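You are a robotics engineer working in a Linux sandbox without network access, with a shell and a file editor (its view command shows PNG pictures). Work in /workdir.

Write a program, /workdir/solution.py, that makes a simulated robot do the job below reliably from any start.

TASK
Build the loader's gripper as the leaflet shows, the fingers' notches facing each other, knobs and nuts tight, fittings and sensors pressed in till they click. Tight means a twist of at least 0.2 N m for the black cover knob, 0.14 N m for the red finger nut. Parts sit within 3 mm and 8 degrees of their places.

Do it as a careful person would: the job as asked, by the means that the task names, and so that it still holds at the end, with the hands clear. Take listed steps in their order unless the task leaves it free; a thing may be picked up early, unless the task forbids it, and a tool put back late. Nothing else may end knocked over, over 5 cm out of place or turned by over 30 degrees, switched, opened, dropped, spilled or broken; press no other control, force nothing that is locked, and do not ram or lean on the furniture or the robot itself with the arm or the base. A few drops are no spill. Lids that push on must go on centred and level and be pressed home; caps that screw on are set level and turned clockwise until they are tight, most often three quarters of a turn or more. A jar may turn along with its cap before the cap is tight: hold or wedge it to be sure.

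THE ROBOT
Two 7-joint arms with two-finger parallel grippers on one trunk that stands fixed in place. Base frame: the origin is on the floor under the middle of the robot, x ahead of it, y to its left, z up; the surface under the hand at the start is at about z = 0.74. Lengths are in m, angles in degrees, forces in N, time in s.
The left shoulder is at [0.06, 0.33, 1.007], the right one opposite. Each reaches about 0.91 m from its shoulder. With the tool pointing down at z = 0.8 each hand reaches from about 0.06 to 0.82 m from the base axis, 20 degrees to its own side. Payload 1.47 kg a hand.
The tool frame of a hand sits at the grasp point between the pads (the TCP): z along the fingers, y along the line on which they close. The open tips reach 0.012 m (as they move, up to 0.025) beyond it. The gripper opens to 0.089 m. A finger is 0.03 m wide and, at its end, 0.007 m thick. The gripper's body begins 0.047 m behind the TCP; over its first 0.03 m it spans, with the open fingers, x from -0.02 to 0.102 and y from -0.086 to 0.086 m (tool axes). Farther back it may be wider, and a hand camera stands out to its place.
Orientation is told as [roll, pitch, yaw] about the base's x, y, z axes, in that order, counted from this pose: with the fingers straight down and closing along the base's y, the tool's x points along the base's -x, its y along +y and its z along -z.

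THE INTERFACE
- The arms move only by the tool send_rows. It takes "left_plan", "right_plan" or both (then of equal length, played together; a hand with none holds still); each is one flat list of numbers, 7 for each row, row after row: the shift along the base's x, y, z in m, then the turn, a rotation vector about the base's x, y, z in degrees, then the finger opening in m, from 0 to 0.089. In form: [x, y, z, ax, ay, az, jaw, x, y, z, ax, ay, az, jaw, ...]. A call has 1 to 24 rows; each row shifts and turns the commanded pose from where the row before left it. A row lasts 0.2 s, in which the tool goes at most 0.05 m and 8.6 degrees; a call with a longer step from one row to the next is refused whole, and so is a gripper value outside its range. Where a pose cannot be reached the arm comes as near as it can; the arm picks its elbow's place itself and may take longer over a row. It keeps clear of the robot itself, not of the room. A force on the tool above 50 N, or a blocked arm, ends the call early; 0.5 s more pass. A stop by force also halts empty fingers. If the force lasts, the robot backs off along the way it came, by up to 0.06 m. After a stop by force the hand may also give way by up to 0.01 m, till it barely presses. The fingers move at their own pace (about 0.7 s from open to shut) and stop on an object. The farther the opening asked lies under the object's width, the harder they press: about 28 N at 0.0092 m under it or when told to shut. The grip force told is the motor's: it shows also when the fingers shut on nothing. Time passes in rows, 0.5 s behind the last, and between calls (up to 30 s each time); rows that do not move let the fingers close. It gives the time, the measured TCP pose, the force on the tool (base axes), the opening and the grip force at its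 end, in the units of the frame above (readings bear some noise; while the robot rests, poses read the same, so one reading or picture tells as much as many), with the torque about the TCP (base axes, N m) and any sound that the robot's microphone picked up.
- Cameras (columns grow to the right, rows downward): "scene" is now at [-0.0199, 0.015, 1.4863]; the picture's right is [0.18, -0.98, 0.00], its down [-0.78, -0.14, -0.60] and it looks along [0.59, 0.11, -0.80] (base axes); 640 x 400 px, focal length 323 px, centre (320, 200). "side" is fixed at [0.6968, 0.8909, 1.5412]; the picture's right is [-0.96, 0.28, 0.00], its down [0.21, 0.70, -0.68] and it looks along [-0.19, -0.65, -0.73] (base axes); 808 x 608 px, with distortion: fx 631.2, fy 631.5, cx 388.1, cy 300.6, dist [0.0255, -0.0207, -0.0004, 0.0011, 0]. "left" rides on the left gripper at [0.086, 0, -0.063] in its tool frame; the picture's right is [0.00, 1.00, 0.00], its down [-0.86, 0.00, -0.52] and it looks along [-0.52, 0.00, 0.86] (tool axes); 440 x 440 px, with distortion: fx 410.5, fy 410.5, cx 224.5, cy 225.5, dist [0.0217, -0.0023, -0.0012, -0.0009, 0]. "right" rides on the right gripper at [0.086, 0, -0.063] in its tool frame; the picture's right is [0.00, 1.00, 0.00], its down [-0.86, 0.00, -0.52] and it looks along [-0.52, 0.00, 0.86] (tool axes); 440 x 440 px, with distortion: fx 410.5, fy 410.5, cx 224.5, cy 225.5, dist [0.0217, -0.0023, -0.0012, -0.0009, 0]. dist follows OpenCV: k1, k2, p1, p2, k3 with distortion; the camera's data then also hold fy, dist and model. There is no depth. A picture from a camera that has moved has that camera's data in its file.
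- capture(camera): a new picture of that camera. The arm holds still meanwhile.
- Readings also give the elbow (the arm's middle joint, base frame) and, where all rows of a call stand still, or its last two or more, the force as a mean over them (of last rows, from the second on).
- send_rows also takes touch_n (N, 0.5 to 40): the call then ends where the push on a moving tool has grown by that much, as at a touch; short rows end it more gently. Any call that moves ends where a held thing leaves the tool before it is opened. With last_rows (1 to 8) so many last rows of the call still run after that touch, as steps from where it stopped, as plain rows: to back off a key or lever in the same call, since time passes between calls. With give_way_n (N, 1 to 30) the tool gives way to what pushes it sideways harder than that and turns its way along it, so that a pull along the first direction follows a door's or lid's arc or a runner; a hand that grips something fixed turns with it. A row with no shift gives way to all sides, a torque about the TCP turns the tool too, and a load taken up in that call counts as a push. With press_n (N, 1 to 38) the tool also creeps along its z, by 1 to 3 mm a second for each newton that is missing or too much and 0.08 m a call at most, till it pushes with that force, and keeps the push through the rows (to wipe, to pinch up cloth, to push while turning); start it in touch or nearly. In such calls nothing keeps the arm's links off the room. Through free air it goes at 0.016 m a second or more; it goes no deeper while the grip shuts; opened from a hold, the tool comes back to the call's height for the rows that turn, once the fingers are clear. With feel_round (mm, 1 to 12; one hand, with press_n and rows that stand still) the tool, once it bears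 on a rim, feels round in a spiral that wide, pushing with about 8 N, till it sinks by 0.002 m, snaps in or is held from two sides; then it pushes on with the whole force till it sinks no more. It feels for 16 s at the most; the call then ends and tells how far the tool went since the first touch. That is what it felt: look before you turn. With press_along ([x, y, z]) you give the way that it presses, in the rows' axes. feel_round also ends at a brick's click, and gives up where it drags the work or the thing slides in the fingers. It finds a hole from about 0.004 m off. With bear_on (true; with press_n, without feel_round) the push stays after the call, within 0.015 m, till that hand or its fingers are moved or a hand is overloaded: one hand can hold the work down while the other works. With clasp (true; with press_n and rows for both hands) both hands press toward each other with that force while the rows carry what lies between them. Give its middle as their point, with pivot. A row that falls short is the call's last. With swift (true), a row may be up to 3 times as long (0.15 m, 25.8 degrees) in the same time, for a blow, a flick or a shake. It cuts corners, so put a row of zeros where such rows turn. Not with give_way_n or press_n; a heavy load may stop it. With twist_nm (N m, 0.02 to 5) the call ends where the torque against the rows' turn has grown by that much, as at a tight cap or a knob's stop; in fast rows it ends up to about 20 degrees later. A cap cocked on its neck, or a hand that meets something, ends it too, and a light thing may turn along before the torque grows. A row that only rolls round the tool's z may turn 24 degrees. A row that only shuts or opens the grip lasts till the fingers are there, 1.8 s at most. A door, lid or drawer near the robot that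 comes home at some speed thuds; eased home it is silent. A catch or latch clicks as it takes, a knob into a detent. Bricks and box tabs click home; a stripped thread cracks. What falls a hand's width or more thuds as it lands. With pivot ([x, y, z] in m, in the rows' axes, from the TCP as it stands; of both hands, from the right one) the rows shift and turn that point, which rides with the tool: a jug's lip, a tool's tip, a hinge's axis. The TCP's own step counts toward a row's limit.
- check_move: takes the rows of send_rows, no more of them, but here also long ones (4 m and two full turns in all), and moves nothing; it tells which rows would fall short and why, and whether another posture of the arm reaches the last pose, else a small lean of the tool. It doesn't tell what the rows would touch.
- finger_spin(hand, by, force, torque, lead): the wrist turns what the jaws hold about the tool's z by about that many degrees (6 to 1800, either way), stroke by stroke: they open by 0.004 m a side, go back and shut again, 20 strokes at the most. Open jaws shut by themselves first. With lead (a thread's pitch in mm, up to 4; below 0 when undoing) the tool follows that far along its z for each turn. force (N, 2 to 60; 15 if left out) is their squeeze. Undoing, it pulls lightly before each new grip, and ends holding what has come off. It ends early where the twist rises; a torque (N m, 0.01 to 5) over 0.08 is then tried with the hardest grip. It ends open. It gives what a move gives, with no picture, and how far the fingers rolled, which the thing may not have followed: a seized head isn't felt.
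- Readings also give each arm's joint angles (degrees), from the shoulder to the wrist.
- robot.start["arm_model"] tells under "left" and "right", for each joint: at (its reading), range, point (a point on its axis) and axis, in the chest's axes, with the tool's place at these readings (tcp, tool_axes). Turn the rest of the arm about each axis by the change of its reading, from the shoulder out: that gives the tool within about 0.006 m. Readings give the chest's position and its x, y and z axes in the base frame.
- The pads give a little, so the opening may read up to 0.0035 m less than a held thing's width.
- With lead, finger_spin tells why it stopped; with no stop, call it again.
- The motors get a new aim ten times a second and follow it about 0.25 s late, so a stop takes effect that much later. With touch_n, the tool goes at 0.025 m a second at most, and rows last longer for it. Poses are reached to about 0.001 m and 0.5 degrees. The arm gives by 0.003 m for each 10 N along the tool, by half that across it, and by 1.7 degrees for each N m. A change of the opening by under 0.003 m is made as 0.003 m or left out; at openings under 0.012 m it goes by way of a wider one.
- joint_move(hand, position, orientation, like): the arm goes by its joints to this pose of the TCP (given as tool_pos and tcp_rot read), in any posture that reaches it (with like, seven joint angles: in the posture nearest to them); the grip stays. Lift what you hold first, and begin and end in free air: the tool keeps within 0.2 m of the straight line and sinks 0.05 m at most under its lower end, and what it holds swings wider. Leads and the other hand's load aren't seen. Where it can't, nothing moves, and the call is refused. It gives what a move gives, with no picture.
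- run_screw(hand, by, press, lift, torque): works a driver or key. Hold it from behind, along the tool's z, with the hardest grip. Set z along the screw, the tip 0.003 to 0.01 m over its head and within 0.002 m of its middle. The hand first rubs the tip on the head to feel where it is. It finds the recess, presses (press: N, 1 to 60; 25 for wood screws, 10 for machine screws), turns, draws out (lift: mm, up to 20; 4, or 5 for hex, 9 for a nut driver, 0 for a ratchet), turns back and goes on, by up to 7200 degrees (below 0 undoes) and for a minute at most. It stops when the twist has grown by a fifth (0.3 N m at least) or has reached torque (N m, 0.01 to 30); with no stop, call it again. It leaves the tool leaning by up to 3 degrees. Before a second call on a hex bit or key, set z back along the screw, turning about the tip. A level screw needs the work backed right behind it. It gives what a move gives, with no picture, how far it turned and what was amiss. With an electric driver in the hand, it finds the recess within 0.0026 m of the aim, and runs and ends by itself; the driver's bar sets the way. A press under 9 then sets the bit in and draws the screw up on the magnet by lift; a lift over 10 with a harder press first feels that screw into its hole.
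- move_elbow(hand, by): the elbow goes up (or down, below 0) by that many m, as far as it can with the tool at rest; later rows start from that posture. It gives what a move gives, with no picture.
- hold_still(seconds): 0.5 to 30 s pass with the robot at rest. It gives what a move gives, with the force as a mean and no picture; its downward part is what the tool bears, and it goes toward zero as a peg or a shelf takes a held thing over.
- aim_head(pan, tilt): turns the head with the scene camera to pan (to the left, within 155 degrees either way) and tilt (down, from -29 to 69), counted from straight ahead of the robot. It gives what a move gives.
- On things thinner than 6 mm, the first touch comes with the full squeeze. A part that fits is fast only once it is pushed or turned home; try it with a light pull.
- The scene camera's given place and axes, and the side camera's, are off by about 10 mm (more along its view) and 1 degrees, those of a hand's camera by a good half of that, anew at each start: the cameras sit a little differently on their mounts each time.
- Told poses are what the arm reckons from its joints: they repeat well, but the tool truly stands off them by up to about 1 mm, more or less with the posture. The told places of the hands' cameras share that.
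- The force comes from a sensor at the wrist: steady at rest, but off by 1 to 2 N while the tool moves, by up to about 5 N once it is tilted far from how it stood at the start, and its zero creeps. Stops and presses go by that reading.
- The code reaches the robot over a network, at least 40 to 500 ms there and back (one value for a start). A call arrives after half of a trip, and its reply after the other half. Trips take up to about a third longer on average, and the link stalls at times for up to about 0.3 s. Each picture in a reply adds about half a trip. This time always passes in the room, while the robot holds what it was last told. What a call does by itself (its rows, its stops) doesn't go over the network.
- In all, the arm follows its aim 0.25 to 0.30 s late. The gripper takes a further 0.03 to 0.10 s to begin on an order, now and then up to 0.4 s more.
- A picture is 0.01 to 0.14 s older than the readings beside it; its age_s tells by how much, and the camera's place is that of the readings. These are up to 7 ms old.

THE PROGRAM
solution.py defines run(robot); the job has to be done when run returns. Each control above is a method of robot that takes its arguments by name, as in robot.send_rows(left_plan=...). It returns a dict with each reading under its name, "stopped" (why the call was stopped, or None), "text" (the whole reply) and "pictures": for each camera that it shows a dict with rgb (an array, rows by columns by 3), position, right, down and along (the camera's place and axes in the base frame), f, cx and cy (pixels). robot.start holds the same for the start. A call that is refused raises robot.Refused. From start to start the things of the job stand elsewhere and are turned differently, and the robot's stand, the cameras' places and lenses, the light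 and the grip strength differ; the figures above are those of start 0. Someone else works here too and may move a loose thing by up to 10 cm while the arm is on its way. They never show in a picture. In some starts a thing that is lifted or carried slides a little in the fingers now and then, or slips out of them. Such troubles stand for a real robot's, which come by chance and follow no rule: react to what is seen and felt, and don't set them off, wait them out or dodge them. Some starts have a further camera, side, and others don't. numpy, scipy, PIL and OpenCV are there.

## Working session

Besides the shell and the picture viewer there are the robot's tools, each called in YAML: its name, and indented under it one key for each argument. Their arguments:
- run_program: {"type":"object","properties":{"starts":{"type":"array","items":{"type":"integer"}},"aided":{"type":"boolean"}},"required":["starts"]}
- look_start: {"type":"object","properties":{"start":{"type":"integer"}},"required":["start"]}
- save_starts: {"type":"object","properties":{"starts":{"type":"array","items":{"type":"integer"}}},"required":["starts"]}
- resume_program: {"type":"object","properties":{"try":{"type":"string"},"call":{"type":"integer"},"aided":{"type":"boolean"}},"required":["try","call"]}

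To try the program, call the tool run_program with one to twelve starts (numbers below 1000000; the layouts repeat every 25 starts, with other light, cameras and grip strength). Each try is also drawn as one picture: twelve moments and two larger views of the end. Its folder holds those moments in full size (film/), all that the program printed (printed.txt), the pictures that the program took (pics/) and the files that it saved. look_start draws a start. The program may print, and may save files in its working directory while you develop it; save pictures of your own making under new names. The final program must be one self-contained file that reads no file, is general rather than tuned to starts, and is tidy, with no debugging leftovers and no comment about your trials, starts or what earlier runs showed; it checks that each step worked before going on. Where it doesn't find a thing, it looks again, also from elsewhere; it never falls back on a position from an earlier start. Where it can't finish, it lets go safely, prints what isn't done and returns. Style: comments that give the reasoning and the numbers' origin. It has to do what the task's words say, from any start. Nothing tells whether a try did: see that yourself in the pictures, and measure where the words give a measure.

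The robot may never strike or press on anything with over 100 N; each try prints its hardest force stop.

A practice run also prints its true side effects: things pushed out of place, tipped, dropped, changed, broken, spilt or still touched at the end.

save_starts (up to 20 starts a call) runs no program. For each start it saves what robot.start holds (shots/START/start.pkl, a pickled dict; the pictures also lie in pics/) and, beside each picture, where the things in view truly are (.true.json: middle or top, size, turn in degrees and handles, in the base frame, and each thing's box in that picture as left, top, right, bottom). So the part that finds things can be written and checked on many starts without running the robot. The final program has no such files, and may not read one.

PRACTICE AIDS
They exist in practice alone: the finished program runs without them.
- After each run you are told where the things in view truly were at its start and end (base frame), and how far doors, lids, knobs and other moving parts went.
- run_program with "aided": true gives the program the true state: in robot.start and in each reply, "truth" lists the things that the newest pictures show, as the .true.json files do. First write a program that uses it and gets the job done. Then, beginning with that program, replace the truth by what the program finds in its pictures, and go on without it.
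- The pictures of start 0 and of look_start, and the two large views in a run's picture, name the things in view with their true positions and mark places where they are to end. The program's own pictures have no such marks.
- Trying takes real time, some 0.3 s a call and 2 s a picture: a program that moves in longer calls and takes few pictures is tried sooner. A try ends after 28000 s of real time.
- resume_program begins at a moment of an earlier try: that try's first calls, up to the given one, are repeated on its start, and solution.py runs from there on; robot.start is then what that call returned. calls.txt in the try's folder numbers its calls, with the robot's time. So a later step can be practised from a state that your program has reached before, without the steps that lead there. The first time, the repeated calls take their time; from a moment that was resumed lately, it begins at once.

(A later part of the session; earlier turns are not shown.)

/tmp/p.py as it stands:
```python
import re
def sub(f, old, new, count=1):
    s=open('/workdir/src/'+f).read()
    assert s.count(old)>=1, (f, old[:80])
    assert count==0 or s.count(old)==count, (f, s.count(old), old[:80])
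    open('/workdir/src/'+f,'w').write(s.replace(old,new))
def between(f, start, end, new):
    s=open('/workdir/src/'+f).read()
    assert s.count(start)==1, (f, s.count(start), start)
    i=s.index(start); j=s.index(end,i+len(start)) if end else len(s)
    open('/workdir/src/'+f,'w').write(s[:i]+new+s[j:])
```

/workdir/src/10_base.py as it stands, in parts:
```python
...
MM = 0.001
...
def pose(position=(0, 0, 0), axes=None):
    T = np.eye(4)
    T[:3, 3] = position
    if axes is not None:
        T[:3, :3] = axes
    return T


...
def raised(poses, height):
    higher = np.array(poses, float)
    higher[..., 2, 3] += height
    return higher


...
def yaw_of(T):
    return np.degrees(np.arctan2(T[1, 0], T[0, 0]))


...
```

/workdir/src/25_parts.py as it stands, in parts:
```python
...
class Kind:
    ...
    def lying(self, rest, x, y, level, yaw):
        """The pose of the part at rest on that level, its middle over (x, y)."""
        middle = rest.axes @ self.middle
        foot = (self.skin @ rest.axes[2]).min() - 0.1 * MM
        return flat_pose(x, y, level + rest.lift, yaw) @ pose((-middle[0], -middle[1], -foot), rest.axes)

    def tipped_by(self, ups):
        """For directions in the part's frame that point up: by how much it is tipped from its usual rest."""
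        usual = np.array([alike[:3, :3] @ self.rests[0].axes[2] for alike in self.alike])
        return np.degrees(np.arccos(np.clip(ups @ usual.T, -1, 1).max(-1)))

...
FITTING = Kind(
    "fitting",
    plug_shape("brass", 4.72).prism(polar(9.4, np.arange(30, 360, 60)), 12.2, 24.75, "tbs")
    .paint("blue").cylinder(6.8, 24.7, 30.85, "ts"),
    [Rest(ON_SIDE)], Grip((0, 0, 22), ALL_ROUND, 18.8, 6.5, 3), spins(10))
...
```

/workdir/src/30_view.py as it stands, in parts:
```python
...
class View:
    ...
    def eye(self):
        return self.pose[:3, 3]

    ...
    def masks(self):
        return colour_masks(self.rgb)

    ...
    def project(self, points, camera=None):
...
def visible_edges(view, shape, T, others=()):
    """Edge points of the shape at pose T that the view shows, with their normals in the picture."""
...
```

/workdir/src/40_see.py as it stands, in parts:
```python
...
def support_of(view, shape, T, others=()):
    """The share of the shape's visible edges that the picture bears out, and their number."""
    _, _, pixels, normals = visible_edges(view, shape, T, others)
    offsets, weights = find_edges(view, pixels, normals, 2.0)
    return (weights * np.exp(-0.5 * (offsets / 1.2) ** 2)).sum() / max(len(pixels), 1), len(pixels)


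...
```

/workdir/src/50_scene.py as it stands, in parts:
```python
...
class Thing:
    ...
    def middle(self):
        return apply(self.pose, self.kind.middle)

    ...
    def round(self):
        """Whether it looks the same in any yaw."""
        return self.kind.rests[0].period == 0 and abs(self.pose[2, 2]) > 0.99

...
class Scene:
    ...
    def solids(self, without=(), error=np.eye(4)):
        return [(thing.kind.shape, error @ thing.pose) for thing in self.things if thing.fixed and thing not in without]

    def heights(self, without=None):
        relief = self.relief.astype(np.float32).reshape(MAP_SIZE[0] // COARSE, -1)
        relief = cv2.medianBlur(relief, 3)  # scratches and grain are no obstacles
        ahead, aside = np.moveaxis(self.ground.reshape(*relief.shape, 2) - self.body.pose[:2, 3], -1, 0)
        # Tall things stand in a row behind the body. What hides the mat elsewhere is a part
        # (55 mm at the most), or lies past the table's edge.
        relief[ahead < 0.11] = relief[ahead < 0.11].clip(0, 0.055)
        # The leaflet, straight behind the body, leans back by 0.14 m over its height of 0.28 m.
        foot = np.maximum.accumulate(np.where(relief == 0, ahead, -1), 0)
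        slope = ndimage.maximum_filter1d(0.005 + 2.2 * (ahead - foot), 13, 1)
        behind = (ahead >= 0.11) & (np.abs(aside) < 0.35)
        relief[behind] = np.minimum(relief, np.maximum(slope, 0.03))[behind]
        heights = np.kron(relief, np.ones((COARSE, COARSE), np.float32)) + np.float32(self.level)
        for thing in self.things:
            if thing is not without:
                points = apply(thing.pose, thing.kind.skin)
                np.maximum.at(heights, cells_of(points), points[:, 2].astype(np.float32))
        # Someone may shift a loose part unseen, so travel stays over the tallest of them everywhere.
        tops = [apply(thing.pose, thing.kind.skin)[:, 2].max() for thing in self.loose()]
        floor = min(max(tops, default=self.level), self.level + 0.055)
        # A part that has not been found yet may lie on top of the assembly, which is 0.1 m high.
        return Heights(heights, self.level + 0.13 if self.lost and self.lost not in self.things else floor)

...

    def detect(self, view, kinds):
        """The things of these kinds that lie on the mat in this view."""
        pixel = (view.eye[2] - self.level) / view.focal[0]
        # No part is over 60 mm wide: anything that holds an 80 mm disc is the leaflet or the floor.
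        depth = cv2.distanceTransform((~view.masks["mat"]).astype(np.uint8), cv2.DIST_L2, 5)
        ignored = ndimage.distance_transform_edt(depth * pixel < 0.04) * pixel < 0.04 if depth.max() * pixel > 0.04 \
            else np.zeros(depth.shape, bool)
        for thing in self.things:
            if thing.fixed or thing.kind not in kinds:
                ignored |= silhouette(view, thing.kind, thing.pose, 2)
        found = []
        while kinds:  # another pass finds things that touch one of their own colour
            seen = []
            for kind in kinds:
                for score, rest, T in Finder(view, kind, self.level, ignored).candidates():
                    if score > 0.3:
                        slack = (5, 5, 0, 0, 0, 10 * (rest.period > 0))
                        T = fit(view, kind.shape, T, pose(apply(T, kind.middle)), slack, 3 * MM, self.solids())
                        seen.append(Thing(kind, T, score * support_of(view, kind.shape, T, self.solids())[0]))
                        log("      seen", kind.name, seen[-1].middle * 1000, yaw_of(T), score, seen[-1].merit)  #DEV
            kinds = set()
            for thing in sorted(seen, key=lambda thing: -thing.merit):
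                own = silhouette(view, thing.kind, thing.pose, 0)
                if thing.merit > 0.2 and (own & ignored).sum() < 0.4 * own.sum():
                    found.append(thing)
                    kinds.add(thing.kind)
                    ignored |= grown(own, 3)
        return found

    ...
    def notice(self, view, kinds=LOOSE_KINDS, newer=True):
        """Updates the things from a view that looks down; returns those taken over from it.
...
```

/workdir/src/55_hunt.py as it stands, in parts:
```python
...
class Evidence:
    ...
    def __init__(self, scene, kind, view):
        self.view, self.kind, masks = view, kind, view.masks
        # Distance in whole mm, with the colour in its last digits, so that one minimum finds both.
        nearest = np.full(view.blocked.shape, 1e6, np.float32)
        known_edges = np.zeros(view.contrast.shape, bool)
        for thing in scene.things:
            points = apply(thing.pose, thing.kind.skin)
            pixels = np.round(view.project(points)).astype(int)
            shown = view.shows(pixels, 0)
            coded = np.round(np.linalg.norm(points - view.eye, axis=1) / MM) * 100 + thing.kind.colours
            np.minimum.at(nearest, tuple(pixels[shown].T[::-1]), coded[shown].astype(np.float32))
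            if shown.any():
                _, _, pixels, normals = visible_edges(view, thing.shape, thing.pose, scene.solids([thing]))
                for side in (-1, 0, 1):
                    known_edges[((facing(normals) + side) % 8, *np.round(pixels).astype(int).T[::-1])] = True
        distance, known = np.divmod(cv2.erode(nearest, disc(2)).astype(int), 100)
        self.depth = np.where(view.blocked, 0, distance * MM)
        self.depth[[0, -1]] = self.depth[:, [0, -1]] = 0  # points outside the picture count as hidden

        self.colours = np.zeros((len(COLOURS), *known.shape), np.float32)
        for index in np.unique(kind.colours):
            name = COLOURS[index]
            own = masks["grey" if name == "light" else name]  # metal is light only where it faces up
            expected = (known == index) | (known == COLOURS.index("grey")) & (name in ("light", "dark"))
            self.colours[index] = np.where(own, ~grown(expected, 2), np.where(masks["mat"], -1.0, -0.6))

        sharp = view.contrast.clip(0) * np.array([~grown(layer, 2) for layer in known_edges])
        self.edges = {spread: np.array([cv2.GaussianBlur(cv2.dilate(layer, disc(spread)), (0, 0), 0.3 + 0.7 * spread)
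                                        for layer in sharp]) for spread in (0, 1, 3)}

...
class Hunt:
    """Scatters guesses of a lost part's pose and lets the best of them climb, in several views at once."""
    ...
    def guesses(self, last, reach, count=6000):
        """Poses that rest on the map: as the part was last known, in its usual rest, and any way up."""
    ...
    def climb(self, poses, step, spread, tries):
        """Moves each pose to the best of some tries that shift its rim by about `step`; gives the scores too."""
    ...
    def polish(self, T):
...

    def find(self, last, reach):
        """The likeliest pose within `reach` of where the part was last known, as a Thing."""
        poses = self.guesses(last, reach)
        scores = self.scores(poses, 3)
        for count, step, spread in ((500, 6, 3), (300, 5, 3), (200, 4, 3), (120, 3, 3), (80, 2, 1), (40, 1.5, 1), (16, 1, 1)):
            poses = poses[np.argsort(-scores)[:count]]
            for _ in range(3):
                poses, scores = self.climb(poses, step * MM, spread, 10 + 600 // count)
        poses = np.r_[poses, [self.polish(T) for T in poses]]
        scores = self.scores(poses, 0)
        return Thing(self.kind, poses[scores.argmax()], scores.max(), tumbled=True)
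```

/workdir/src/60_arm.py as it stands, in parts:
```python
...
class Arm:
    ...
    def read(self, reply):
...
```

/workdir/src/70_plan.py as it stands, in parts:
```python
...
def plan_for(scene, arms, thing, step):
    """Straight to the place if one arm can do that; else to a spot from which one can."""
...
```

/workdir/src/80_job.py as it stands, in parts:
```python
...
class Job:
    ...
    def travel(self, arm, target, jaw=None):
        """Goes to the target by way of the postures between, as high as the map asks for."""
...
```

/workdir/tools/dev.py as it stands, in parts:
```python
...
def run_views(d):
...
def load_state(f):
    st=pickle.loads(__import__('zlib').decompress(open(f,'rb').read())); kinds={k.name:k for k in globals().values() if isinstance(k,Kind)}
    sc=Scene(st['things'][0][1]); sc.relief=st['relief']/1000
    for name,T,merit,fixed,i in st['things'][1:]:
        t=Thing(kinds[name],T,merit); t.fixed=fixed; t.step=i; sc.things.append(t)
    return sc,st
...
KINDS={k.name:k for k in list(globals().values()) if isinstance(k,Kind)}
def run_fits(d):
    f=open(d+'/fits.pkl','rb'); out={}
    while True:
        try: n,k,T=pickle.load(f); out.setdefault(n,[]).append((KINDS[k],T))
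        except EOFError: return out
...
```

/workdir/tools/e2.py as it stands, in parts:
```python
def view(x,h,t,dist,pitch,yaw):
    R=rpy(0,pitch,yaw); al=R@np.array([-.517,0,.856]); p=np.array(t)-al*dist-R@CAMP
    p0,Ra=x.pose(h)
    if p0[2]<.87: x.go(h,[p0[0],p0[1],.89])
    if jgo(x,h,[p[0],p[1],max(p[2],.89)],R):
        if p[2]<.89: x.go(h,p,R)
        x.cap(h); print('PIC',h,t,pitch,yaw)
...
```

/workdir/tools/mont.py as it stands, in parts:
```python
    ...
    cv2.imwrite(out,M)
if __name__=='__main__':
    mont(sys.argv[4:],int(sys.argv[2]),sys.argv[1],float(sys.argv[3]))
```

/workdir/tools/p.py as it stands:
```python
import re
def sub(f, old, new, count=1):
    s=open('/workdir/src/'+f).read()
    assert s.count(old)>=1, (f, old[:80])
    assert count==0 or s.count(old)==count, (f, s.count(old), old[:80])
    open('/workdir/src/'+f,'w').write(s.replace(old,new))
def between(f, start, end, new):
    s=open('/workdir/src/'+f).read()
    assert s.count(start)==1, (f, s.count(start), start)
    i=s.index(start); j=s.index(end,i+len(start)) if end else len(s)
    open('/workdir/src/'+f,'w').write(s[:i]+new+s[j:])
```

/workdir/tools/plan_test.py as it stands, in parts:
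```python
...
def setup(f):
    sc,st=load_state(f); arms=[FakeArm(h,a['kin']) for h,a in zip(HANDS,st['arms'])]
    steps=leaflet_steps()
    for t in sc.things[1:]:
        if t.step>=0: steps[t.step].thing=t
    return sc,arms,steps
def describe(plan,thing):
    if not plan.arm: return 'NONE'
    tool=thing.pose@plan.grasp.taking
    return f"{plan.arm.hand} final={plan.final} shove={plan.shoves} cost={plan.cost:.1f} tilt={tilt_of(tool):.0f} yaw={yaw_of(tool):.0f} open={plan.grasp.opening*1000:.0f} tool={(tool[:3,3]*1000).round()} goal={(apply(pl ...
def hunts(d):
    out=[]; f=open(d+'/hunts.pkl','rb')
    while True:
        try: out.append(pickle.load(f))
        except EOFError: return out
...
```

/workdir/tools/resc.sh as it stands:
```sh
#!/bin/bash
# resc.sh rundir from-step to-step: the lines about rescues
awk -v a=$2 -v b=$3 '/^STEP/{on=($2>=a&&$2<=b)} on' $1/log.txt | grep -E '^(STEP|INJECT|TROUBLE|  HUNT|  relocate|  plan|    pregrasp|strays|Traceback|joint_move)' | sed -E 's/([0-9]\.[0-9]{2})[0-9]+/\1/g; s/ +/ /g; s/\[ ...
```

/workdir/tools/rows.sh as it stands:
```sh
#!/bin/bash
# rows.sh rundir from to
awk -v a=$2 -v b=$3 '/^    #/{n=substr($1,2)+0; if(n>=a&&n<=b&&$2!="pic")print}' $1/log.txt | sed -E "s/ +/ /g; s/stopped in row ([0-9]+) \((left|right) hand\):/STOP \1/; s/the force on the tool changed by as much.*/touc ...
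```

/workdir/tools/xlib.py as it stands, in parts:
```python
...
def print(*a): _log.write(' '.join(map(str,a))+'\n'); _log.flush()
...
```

```bash
cd /workdir && awk '/^STEP 12/{on=1} on' runs/020_start73/log.txt | grep -B7 -m1 'no clear way' | sed -E 's/ +/ /g' | cut -c1-220; tools/rows.sh runs/020_start71 213 231 200
```

```text
 #1028 t=1784.7 r joints [-18. -7. 8. 156. -30. 2. 13.] [ 495.5 -374.7 864.5] [11.0, 26.8, -170.9] e [0.1 0.2 0.1] F [ 0. 0. -0.6] Mz 0.01 w 0.0887 [-21 -7 12 156 -28 2 12]
 #1029 t=1786.3 r joints [ 4. -1. 7. 148. -62. 3. 52.] [ 503.4 -186.5 862.7] [8.8, 30.8, -157.3] e [0.5 0.3 1.2] F [ 0.2 0. -0.7] Mz 0.02 w 0.0887 [ -1 -1 12 148 -62 3 52]
 #1030 t=1787.6 r joints [ 26. -1. 3. 151. -43. -1. 41.] [438.3 -61.7 862.3] [0.3, 31.0, -150.0] e [-0.6 0.4 0.8] F [ 1.2 0.4 -0.2] Mz 0.07 w 0.0887 [ 9 -1 20 151 -42 -1 41]
 #1031 pic right
 seen fitting [588.0333 -60.1888 748.1463] -96.1 0.7419 0.6077
 seen fitting [475.5173 -42.787 748.1463] -150.1 0.8705 0.7326
 plan right 7.685 60 [0.5702 0.1763 0.758 ] 0.0308
TROUBLE there is no clear way 
 #213 t=401.4 r joints [-12. 7. 6. 130. 45. 26. -84.] [591.9 -349.4 889.4] [3.7, 30.4, -138.7] e [-0.4 -1. 0.1] F [-0.6 -0.8 0.4] Mz 0.02 w 0.0887 j7=-85 
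 #214 t=403.7 r joints [-10. -6. -4. 146. 46. 21. -79.] [508.4 -432.1 889.3] [3.3, 29.2, -155.4] e [0.6 1.1 0. ] F [-0.8 -0.6 0.6] Mz 0.02 w 0.0887 j7=-79 
 #215 t=405.0 r joints [-12. -13. -6. 149. 39. 22. -71.] [487.9 -446.9 909.5] [3.5, 29.4, -159.3] e [0.3 1. -0.1] F [-0.9 -0.7 0.8] Mz 0.03 w 0.0887 j7=-71 
 #216 t=406.4 r joints [-20. -27. -5. 152. 26. 32. -57.] [447.4 -471.7 968.6] [2.7, 29.9, -166.7] e [0.3 0.7 0.1] F [-0.8 -0.7 0.8] Mz 0.03 w 0.0887 j7=-58 
 #217 t=407.8 r joints [-26. -40. -7. 150. 18. 46. -45.] [398.3 -493.2 1036.5] [0.9, 30.8, -176.2] e [0.3 0.8 -0. ] F [-0.6 -0.7 1. ] Mz 0.04 w 0.0887 j7=-46 
 #218 t=409.8 r joints [-28. -44. -7. 148. 15. 51. -42.] [379.2 -499.6 1061.7] [0.0, 31.0, 180.0] e [-0.3 0.4 0. ] F [-0.8 -0.5 0.7] Mz 0.03 w 0.0887 j7=-42 
 #219 t=411.6 l 1 [379.4 500.2 1062. ] [0.2, 31.1, 179.9] e [-0.1 0.2 0.3] F [-0.4 0.4 0.4] Mz -0.04 w 0 j7=-41 
 #220 t=413.3 l joints [-20. -21. -7. 144. 14. 38. -32.] [453.1 500.6 972.6] [3.1, 22.7, -174.7] e [0.6 -0. 0.8] F [-0.4 0.3 0.5] Mz -0.01 w 0 j7=-33 
 #221 t=415.0 l joints [-16. 2. -4. 134. 14. 30. -23.] [524. 484.2 886.2] [3.8, 15.7, -172.1] e [0.4 -0.4 0.5] F [-0.4 0.3 0.4] Mz -0.01 w 0 j7=-24 
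 #222 t=417.3 l joints [-13. 20. -2. 122. 10. 28. -12.] [581.4 457.9 810.6] [3.4, 10.1, -169.7] e [-0.7 1. 0. ] F [-0.1 0.3 0.1] Mz -0.01 w 0 j7=-12 
 #223 t=418.9 l joints [-4. 35. -0. 96. 1. 48. 9.] [660.2 377.2 806.7] [0.6, 1.4, -166.2] e [-1.2 0.7 0.5] F [-0.3 -0.2 0.2] Mz 0 w 0 j7=8 
 #224 t=420.1 l joints [-3. 37. 0. 92. 0. 51. 12.] [668.9 359.7 806.7] [0.1, 0.3, -165.4] e [-0.9 0.9 0.5] F [0.2 -0.3 0.2] Mz 0 w 0 j7=11 
 #225 t=424.4 l 13 {'touch_n': 5} [670.6 357.8 781.8] [0.0, -0.2, -165.3] e [-0.1 -0.2 0.6] F [-0.5 0. 0.1] Mz 0 w 0 j7=12 
 #226 t=427.1 l 9 {'touch_n': 12} [681.1 318.9 782.4] [0.0, -0.1, -165.3] e [0.2 -0.4 1.2] F [-0.2 1. 1.9] Mz 0.02 w 0 j7=15 
 #227 t=428.4 l 1 [680.1 322.4 781.8] [0.1, -0.1, -165.3] e [0.2 -0.8 0.6] F [-0.1 -0.7 1.5] Mz -0.01 w 0 j7=15 
 #228 t=430.6 l 3 [679.9 322.3 821.4] [0.0, -0.2, -165.3] e [0. -0.9 0.2] F [-0.2 -0.2 0. ] Mz 0 w 0 j7=15 
 #229 t=433.5 l 1 [680.1 322.8 820.8] [0.0, -0.2, -165.3] e [0.2 -0.4 -0.4] F [-0.1 0.1 0.2] Mz 0 w 0.0887 j7=15 
 #230 t=435.0 l joints [4. 32. 0. 102. 2. 34. 6.] [684.2 273.8 821.4] [3.1, 11.5, -176.6] e [0.1 -0.4 0.2] F [-0.1 0.2 0.3] Mz 0.01 w 0.0887 j7=6 
 #231 t=436.5 l joints [10. 13. 2. 120. 5. 16. -8.] [661.1 207.6 930.9] [0.1, 31.0, 165.1] e [0.1 0.2 0.3] F [0. 0.5 0.4] Mz -0.03 w 0.0887 j7=-8 
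```

```bash
cd /workdir && cat > /tmp/t.py <<'EOF'
exec(open('/workdir/tools/plan_test.py').read())
d='runs/020_start73'
sc,arms,steps=setup(d+'/state12.z')
H=hunts(d)[-1]
sc.things=[sc.body]+[Thing(KINDS[k],T,fixed=f) for k,T,f in H['things'][1:]]
t=Thing(FITTING,FITTING.lying(FITTING.rests[0],0.4755,-0.0428,sc.level,0)); 
F=[T for k,T in run_fits(d).get(1031,[])]
for yaw in range(0,360,30):
    t.pose=FITTING.lying(FITTING.rests[0],0.4755,-0.0428,sc.level,yaw)
    if abs(yaw_of(t.pose)+150)<5: break
print(yaw,yaw_of(t.pose))
vs=[v for v in run_views(d) if v.number==1031][0]
t=[x for x in sc.notice(vs) if x.kind is FITTING and x.middle[0]<0.5][0]
p=plan_for(sc,arms,t,steps[12]); print(describe(p,t))
arm=Arm.__new__(Arm); arm.kinematics=arms[1].kinematics; arm.joints=np.array([9.,-1,20,151,-42,-1,41]); arm.aim=vs.tool; arm.jaw=0.089; arm.load=None; arm.width=.0887
job=Job.__new__(Job); job.scene=sc
so=arm.kinematics.solve
def solve(targets,spare=7,near=None):
    j,s=so(targets,spare,near)
    if near is not None: print('short',s.max().round(4),s.argmax(),len(s),'jump',np.abs(np.diff(j,axis=0)).max().round(),'z',np.array(targets)[:,2,3].max().round(3),j[s.argmax()].round())
    else: print(j.round(),s)
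    return j,s
arm.kinematics.solve=solve
try: job.travel(arm,raised(t.pose@p.grasp.taking,0.03),0.03)
except Exception as e: print(repr(e))
print(np.degrees(arm.kinematics.limits))
EOF
python3 /tmp/t.py | grep -v seen
```

```text
210 -149.99999999999997
right final=True shove=False cost=7.7 tilt=60 yaw=30 open=31 tool=[458. -53. 768.] goal=[570. 176. 773.] tipped=90 endtilt=30
[[ 42.  38.  -2. 153.   8. -70.   3.]] [0.]
short 0.0 2 20 jump 49.0 z 0.862 [ 30.   5.  -5. 146. -69.  -6.  66.]
short 0.0 2 20 jump 49.0 z 0.862 [ 30.   5.  -5. 146. -69.  -6.  66.]
short 0.0 2 20 jump 49.0 z 0.862 [ 30.   5.  -5. 146. -69.  -6.  66.]
short 0.0 2 20 jump 49.0 z 0.862 [ 30.   5.  -5. 146. -69.  -6.  66.]
short 0.0 2 20 jump 49.0 z 0.862 [ 30.   5.  -5. 146. -69.  -6.  66.]
short 0.0 2 20 jump 49.0 z 0.862 [ 30.   5.  -5. 146. -69.  -6.  66.]
short 0.0 2 20 jump 49.0 z 0.862 [ 30.   5.  -5. 146. -69.  -6.  66.]
short 0.0 2 20 jump 49.0 z 0.862 [ 30.   5.  -5. 146. -69.  -6.  66.]
short 0.0 2 20 jump 49.0 z 0.862 [ 30.   5.  -5. 146. -69.  -6.  66.]
short 0.0 2 20 jump 49.0 z 0.862 [ 30.   5.  -5. 146. -69.  -6.  66.]
Trouble('there is no clear way')
[[-175. -116. -175.   -3. -175.  -95. -175.]
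 [ 175.  118.  175.  181.  175.  178.  175.]]
```

```bash
cd /workdir && tools/resc.sh runs/020_start50 10 13 150 | head -90
```

```text
STEP 10 left nut at #756 call 755 real 1246
 plan left 0.51 0 [0.62 0.20 0.82] 0.03
 pregrasp nut 0.67 [0.42 -0.48 0.] 0
TROUBLE the nut slipped out of the fingers 
 HUNT nut 0.14 merit 1.80 [380.02 -52.86 751.64] from [386.52 -48.35 777.37] tipped 173 [795, 799, 802] [0.54 0.55 0.49]
 HUNT nut 0.02 merit 1.45 [379.87 -53.44 752.08] from [380.02 -52.86 751.64] tipped 172.8 [806, 808, 810] [0.41 0.45 0.35]
 relocate right 16.7 20.01 60 [0.37 -0.05 0.75] [0.45 0. 0.75] 92.79
 pregrasp nut 0.40 [-1.96 1.64 0.] 0
 HUNT nut 0.02 merit 1.18 [451.09 0.17 753.43] from [449.87 0.01 755.14] tipped 89.55 [846, 849, 851] [0.71 0.61 0.58]
 relocate left 3.23 11.77 60 [0.45 0.00 0.75] [0.45 0. 0.75] 19.55
 pregrasp nut 0.63 [-1.74 -0.13 0.] 2.6
 HUNT nut 0.02 merit 1.48 [449.41 1.31 749.14] from [450.54 -0.20 751.77] tipped 2.72 [872, 875, 877] [0.81 0.73 0.70]
 plan left 0.51 0 [0.62 0.20 0.82] 0.03
 pregrasp nut 0.67 [0.55 -0.06 0.] 0
STEP 11 right nut at #953 call 952 real 1574
 plan left 0.08 0 [0.62 0.09 0.82] 0.03
 pregrasp nut 0.61 [0.26 -0.05 0.] 0
TROUBLE the nut slipped out of the fingers 
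 HUNT nut 0.14 merit 1.75 [577.19 -111.38 750.84] from [598.32 -60.07 780.21] tipped 177.4 [984, 988, 991] [0.43 0.50 0.48]
 HUNT nut 0.02 merit 1.29 [577.42 -111.78 751.95] from [577.19 -111.38 750.84] tipped 172.9 [1003, 1005, 1007] [0.42 0.43 0.33]
 relocate left 16.75 20 60 [0.57 -0.11 0.75] [0.45 0. 0.75] 92.92
 pregrasp nut 0.44 [-3.30 -0.88 0.] 0
 HUNT nut 0.02 merit 1.01 [448.35 0.18 753.80] from [449.67 -0.18 755.69] tipped 170.7 [1028, 1031, 1033] [0.39 0.49 0.48]
 relocate left 15.53 20.01 60 [0.44 0.00 0.75] [0.45 0. 0.75] 90.76
 pregrasp nut 0.45 [0.24 -0.13 0.] -0.31
TROUBLE the fingers missed the nut 
 HUNT nut 0.02 merit 1.02 [446.71 -0.90 754.03] from [448.59 0.05 753.80] tipped 168 [1051, 1054, 1056] [0.38 0.49 0.53]
 relocate left 15.41 20.02 60 [0.44 -0.00 0.75] [0.45 0. 0.75] 88.05
 pregrasp nut 0.43 [-0.17 -0.20 0.] -2.03
TROUBLE the fingers missed the nut 
 HUNT nut 0.02 merit 0.86 [445.71 -4.21 753.01] from [446.48 -1.12 754.03] tipped 157.8 [1073, 1076, 1078] [0.43 0.44 0.52]
 relocate left 14.58 10.1 60 [0.44 -0.00 0.75] [0.45 0. 0.75] 87.81
 pregrasp nut 0.40 [0.19 0.89 0.] -1.62
TROUBLE the fingers missed the nut 
 HUNT nut 0.02 merit 1.20 [445.38 -15.50 751.61] from [445.82 -3.30 753.01] tipped 88.22 [1095, 1098, 1100] [0.66 0.65 0.76]
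 relocate right 2.75 10.19 60 [0.44 -0.01 0.75] [0.45 0. 0.75] 18.22
 pregrasp nut 0.64 [1.50 -0.03 0.] 0.45
 HUNT nut 0.02 merit 1.52 [445.85 -4.79 748.17] from [450.16 0.00 749.66] tipped 6.00 [1143, 1146, 1148] [0.85 0.70 0.78]
 plan left 0.09 0 [0.62 0.09 0.82] 0.03
 pregrasp nut 0.65 [0.60 -0.03 0.] 0
STEP 12 left fitting at #1225 call 1224 real 2031
 plan left 11.66 60 [0.57 0.17 0.75] 0.02
 pregrasp fitting 0.72 [-0.32 0.42 0.] -0.06
INJECT fitting 16 35 [494.06 242.04 814.39]
TROUBLE the fitting slipped out of the fingers 
 HUNT fitting 0.14 merit 1.27 [536.40 227.06 755.91] from [493.84 242.06 814.19] tipped 87.85 [1264, 1268, 1271] [0.84 0.82 0.70]
 HUNT fitting 0.02 merit 1.32 [537.02 226.95 755.70] from [536.40 227.06 755.91] tipped 88.09 [1281, 1284, 1290] [0.84 0.71 0.68]
 relocate right 4.56 10.1 60 [0.53 0.22 0.75] [0.45 0. 0.75] 21.27
 pregrasp fitting 0.65 [0.07 -0.06 0.] -0.12
 HUNT fitting 0.02 merit 1.45 [444.01 2.37 747.95] from [450.09 -0.06 751.39] tipped 2.40 [1326, 1329, 1331] [0.80 0.76 0.77]
 relocate left 14.93 20 20 [0.75 0.08 0.74] [0.49 -0.07 0.74] 0
 pregrasp fitting 0.75 [-0.22 -0.24 0.] -0.09
 relocate left 7.96 0 0 [0.44 0.00 0.74] [0.45 0.01 0.74] 0
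 pregrasp fitting 0.71 [-0.05 0.12 0.] -0.40
 relocate left 7.96 0 0 [0.44 0.00 0.74] [0.45 0.01 0.74] 0
 pregrasp fitting 0.71 [0.54 0.09 0.] -0.06
 relocate left 7.96 0 0 [0.44 0.00 0.74] [0.45 0.01 0.74] 0
 pregrasp fitting 0.71 [0.19 0.27 0.] -0.77
 relocate left 7.96 0 0 [0.44 0.00 0.74] [0.45 0.01 0.74] 0
 pregrasp fitting 0.72 [0.51 0.20 0.] -0.69
TROUBLE the fitting could not be brought within reach 
 relocate left 7.96 0 0 [0.44 0.00 0.74] [0.45 0.01 0.74] 0
 pregrasp fitting 0.73 [0.30 0.30 0.] -0.66
 relocate left 7.96 0 0 [0.44 0.00 0.74] [0.45 0.01 0.74] 0
 pregrasp fitting 0.72 [0.49 0.31 0.] -0.12
 relocate left 7.96 0 0 [0.44 0.00 0.74] [0.45 0.01 0.74] 0
 pregrasp fitting 0.72 [-0.05 -0.27 0.] -0.66
 relocate left 7.96 0 0 [0.44 0.00 0.74] [0.45 0.01 0.74] 0
 pregrasp fitting 0.71 [0.15 -0.19 0.] 0.03
 relocate left 7.96 0 0 [0.44 0.00 0.74] [0.45 0.01 0.74] 0
 pregrasp fitting 0.73 [0.36 -0.03 0.] -0.23
TROUBLE the fitting could not be brought within reach 
 relocate left 7.96 0 0 [0.44 0.00 0.74] [0.45 0.01 0.74] 0
 pregrasp fitting 0.71 [0.23 0.01 0.] -0.03
 relocate left 7.96 0 0 [0.44 0.00 0.74] [0.45 0.01 0.74] 0
 pregrasp fitting 0.72 [0.35 0.13 0.] -0.35
 relocate left 7.96 0 0 [0.44 0.00 0.74] [0.45 0.01 0.74] 0
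 pregrasp fitting 0.73 [0.48 0.10 0.] -0.30
 relocate left 7.96 0 0 [0.44 0.00 0.74] [0.45 0.01 0.74] 0
 pregrasp fitting 0.72 [0.53 0.42 0.] -0.34
 relocate left 7.96 0 0 [0.44 0.00 0.74] [0.45 0.01 0.74] 0
 pregrasp fitting 0.73 [0.28 0.08 0.] -0.36
TROUBLE the fitting could not be brought within reach 
 relocate left 7.96 0 0 [0.44 0.00 0.74] [0.45 0.01 0.74] 0
 pregrasp fitting 0.72 [0.41 0.05 0.] -0.40
 relocate left 7.96 0 0 [0.44 0.00 0.74] [0.45 0.01 0.74] 0
 pregrasp fitting 0.71 [0.07 0.08 0.] -0.51
 relocate left 7.95 0 0 [0.44 0.00 0.74] [0.45 0.01 0.74] 0
 pregrasp fitting 0.71 [0.37 0.07 0.] -0.15
 relocate left 7.95 0 0 [0.44 0.00 0.74] [0.45 0.01 0.74] 0
```

```bash
cd /workdir && for d in runs/020_*; do echo -n "$d real slips: "; grep -E '^(INJECT|TROUBLE.*slipped|  plan|  relocate)' $d/log.txt | awk '/slipped/{if(prev!~/^INJECT/){split(prev,a," "); printf "%s(%s) ", $3, a[1]}} {prev=$0} END{print ""}'; done; cat > /tmp/t.py <<'EOF'
exec(open('/workdir/tools/plan_test.py').read())
d='runs/020_start50'
vs={v.number:v for v in run_views(d)}
ims=[]
for ns,c in (((806,808,810),(379.87,-53.44,750)),((1003,1005,1007),(577.4,-111.8,750)),((1051,1054,1056),(446.7,-0.9,752))):
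    row=[]
    for n in ns:
        v=vs[n]; p=v.project(np.array(c)*MM)
        row.append(cv2.resize(cv2.getRectSubPix(v.rgb[:,:,::-1].copy(),(90,90),(float(p[0]),float(p[1]))),None,fx=3.3,fy=3.3,interpolation=cv2.INTER_CUBIC))
    ims.append(np.hstack(row))
cv2.imwrite('v/a.png',np.vstack(ims))
EOF
python3 /tmp/t.py
```

```text
runs/020_start50 real slips: nut(plan) nut(plan) fitting(plan) 
runs/020_start51 real slips: cover(relocate) notched(plan) fitting(relocate) fitting(relocate) fitting(relocate) 
runs/020_start54 real slips: 
runs/020_start65 real slips: 
runs/020_start70 real slips: 
runs/020_start71 real slips: 
runs/020_start73 real slips: 
runs/020_start74 real slips: cover(plan) notched(relocate) 
```

View /workdir/v/a.png

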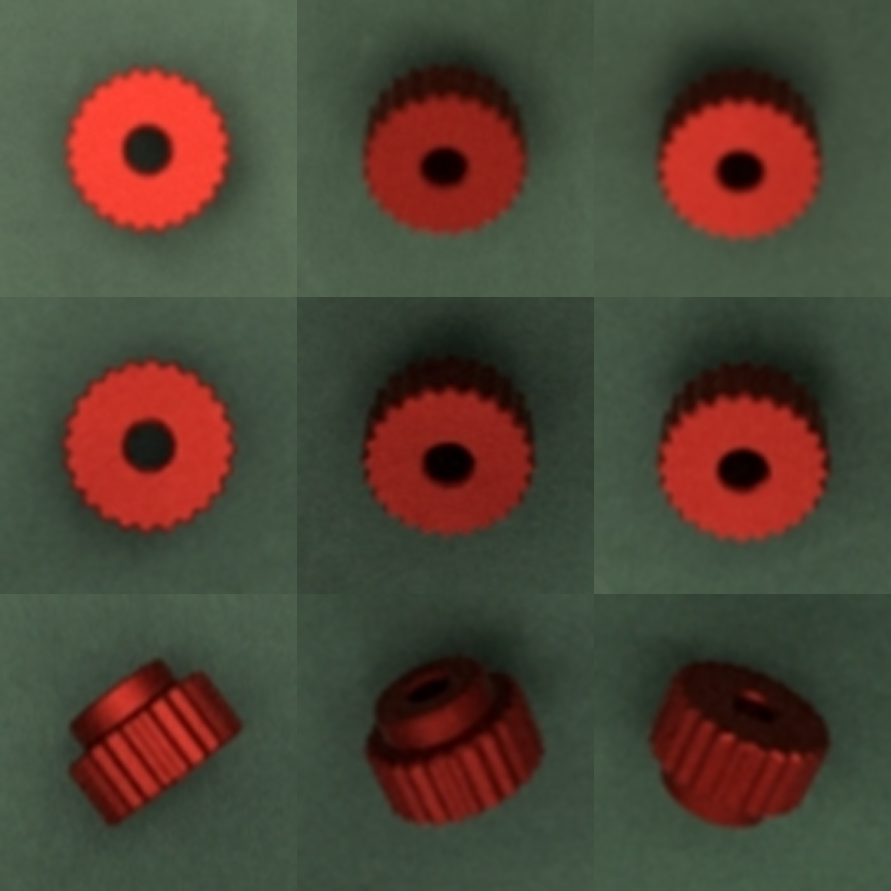

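```bash
cd /workdir && cat > tools/hunt_test.py <<'EOF'
exec(open('/workdir/tools/plan_test.py').read())
import re
def log(*a): pass
def cases(d):
    vs=None; steps=[(int(m.group(1)),int(m.group(2))) for m in re.finditer(r'^STEP (\d+) .* at #(\d+)',open(d+'/log.txt').read(),re.M)]
    if not os.path.exists(d+'/hunts.pkl'): return
    vs={v.number:v for v in run_views(d)}
    for H in hunts(d):
        n=H['views'][0][0]; i=max(s for s,c in steps if c<=n)
        sc,st=load_state(f'{d}/state{i}.z')
        sc.things=[sc.body]+[Thing(KINDS[k],T,fixed=f) for k,T,f in H['things'][1:]]
        views=[]
        for n,P in H['views']: vs[n].pose=P; views.append(vs[n])
        yield sc,views,Thing(KINDS[H['kind']],H['last']),H['reach']
def crop(v,t,size=150,k=None):
    p=v.project(t.middle); r=t.kind.radius*v.focal[0]/np.linalg.norm(t.middle-v.eye)*1.35; k=size/(2*r)
    M=np.array([[k,0,size/2-k*p[0]],[0,k,size/2-k*p[1]]]); im=cv2.warpAffine(v.rgb[:,:,::-1].copy(),M,(size,size),flags=cv2.INTER_CUBIC)
    for u in visible_edges(v,t.shape,t.pose)[2]: cv2.circle(im,tuple(np.round((M@(*u,1))*8).astype(int)),4,(255,0,255),-1,cv2.LINE_AA,3)
    return im
if __name__=='__main__' and len(sys.argv)>1:
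    out=[]
    for d in sys.argv[2:]:
        for sc,views,last,reach in cases(d):
            t0=time.time(); f=Hunt(sc,last.kind,views).find(last,reach)
            sup=np.array([support_of(v,f.shape,f.pose,sc.solids())[0] for v in views])
            out.append(dict(d=d,n=views[0].number,kind=last.kind.name,reach=reach,merit=f.merit,pose=f.pose,middle=f.middle,sup=sup,tipped=f.kind.tipped_by(f.pose[2,:3]),t=time.time()-t0,im=np.hstack([crop(v,f) for v in views])))
    pickle.dump(out,open(sys.argv[1],'wb'))
EOF
cat > /tmp/e.py <<'EOF'
exec(open('/workdir/tools/p.py').read())
between('55_hunt.py','    def find(self, last, reach):',None,'''    def select(self, poses, scores, count):
        """The best poses; half of them evenly from the six sides that may be up, lest one side crowds out the rest."""
        order = np.argsort(-scores)
        ups = poses[order, 2, :3]
        sides = np.c_[ups, -ups].argmax(1)
        chosen = np.arange(len(order)) < count // 2
        for side in range(6):
            chosen[np.flatnonzero(sides == side)[:count // 12]] = True
        return poses[order[chosen]]

    def merit(self, T):
        """The share of the part's edges that the views bear out; a part that barely shows counts less."""
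        supports, counts = np.transpose([support_of(view, self.kind.tumbled_shape, T, self.others) for view in self.views])
        return supports @ counts / (counts.sum() + 30)

    def find(self, last, reach):
        """The likeliest pose within `reach` of where the part was last known, as a Thing."""
        poses = self.guesses(last, reach)
        scores = self.scores(poses, 3)
        for count, step, spread in ((600, 6, 3), (360, 5, 3), (240, 4, 3), (144, 3, 3), (96, 2, 1), (48, 1.5, 1), (24, 1, 1)):
            poses = self.select(poses, scores, count)
            for _ in range(3):
                poses, scores = self.climb(poses, step * MM, spread, 10 + 600 // count)
        poses = np.array([self.polish(T) for T in self.select(poses, scores, 24)])
        merits = np.array([self.merit(T) for T in poses])
        best = np.argmax(merits + 0.2 * self.scores(poses, 0))
        return Thing(self.kind, poses[best], merits[best], tumbled=True)
''')
sub('55_hunt.py','''        self.depth = np.where(view.blocked, 0, distance * MM)
''','''        self.depth = np.where(view.blocked | scene.backdrop(view, known > 0), 0, distance * MM)
''')
between('50_scene.py','    def detect(self, view, kinds):','        for thing in self.things:\n            if thing.fixed or thing.kind not in kinds','''    def backdrop(self, view, known=False):
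        """The pixels of the leaflet and the floor. No part is over 60 mm wide, so that is
        whatever holds an 80 mm disc and is neither mat nor known."""
        radius = 0.04 * view.focal[0] / (view.eye[2] - self.level)
        core = cv2.distanceTransform((~(view.masks["mat"] | known)).astype(np.uint8), cv2.DIST_L2, 5) > radius
        return ndimage.distance_transform_edt(~core) < radius if core.any() else core

    def detect(self, view, kinds):
        """The things of these kinds that lie on the mat in this view."""
        ignored = self.backdrop(view)
''')
EOF
python3 /tmp/e.py; cat > tools/hunt_run.sh <<'EOF'
export OMP_NUM_THREADS=1 OPENBLAS_NUM_THREADS=1
python3 tools/hunt_test.py /tmp/h0.pkl $1 > /tmp/o0 2>&1 &
python3 tools/hunt_test.py /tmp/h1.pkl $2 > /tmp/o1 2>&1; wait; cat /tmp/o0 /tmp/o1
EOF
grep -c HUNT runs/020*/log.txt; time bash tools/hunt_run.sh "runs/020_start50 runs/020_start73" "runs/020_start51"
```

```text
runs/020_start50/log.txt:30
runs/020_start51/log.txt:38
runs/020_start54/log.txt:20
runs/020_start65/log.txt:20
runs/020_start70/log.txt:0
runs/020_start71/log.txt:18
runs/020_start73/log.txt:17
runs/020_start74/log.txt:32
real	5m25.497s
user	9m43.968s
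sys	0m5.023s
```

```bash
cd /workdir && ls && wc -l src/*.py && ls runs | tail -30 && ls -la /tmp/h*.pkl
```

```text
backup_016.py
backup_018.py
exp
pics
runs
shots
solution.py
src
src_018_backup
start0
tools
v
    34 src/05_dev.py
    96 src/10_base.py
   171 src/20_shape.py
   156 src/25_parts.py
   143 src/30_view.py
   206 src/40_see.py
   290 src/50_scene.py
   168 src/55_hunt.py
   220 src/60_arm.py
   303 src/70_plan.py
   698 src/80_job.py
  2485 total
018_start11
018_start12
018_start13
018_start14
018_start15
018_start16
018_start17
018_start18
018_start19
018_start20
018_start22
018_start23
019_start25
019_start26
019_start29
019_start37
019_start40
019_start43
019_start45
019_start46
019_start48
019_start49
020_start50
020_start51
020_start54
020_start65
020_start70
020_start71
020_start73
020_start74
-rw-r--r-- 1 agent agent 9536936 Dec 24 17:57 /tmp/h0.pkl
-rw-r--r-- 1 agent agent 7710708 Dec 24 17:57 /tmp/h1.pkl
```

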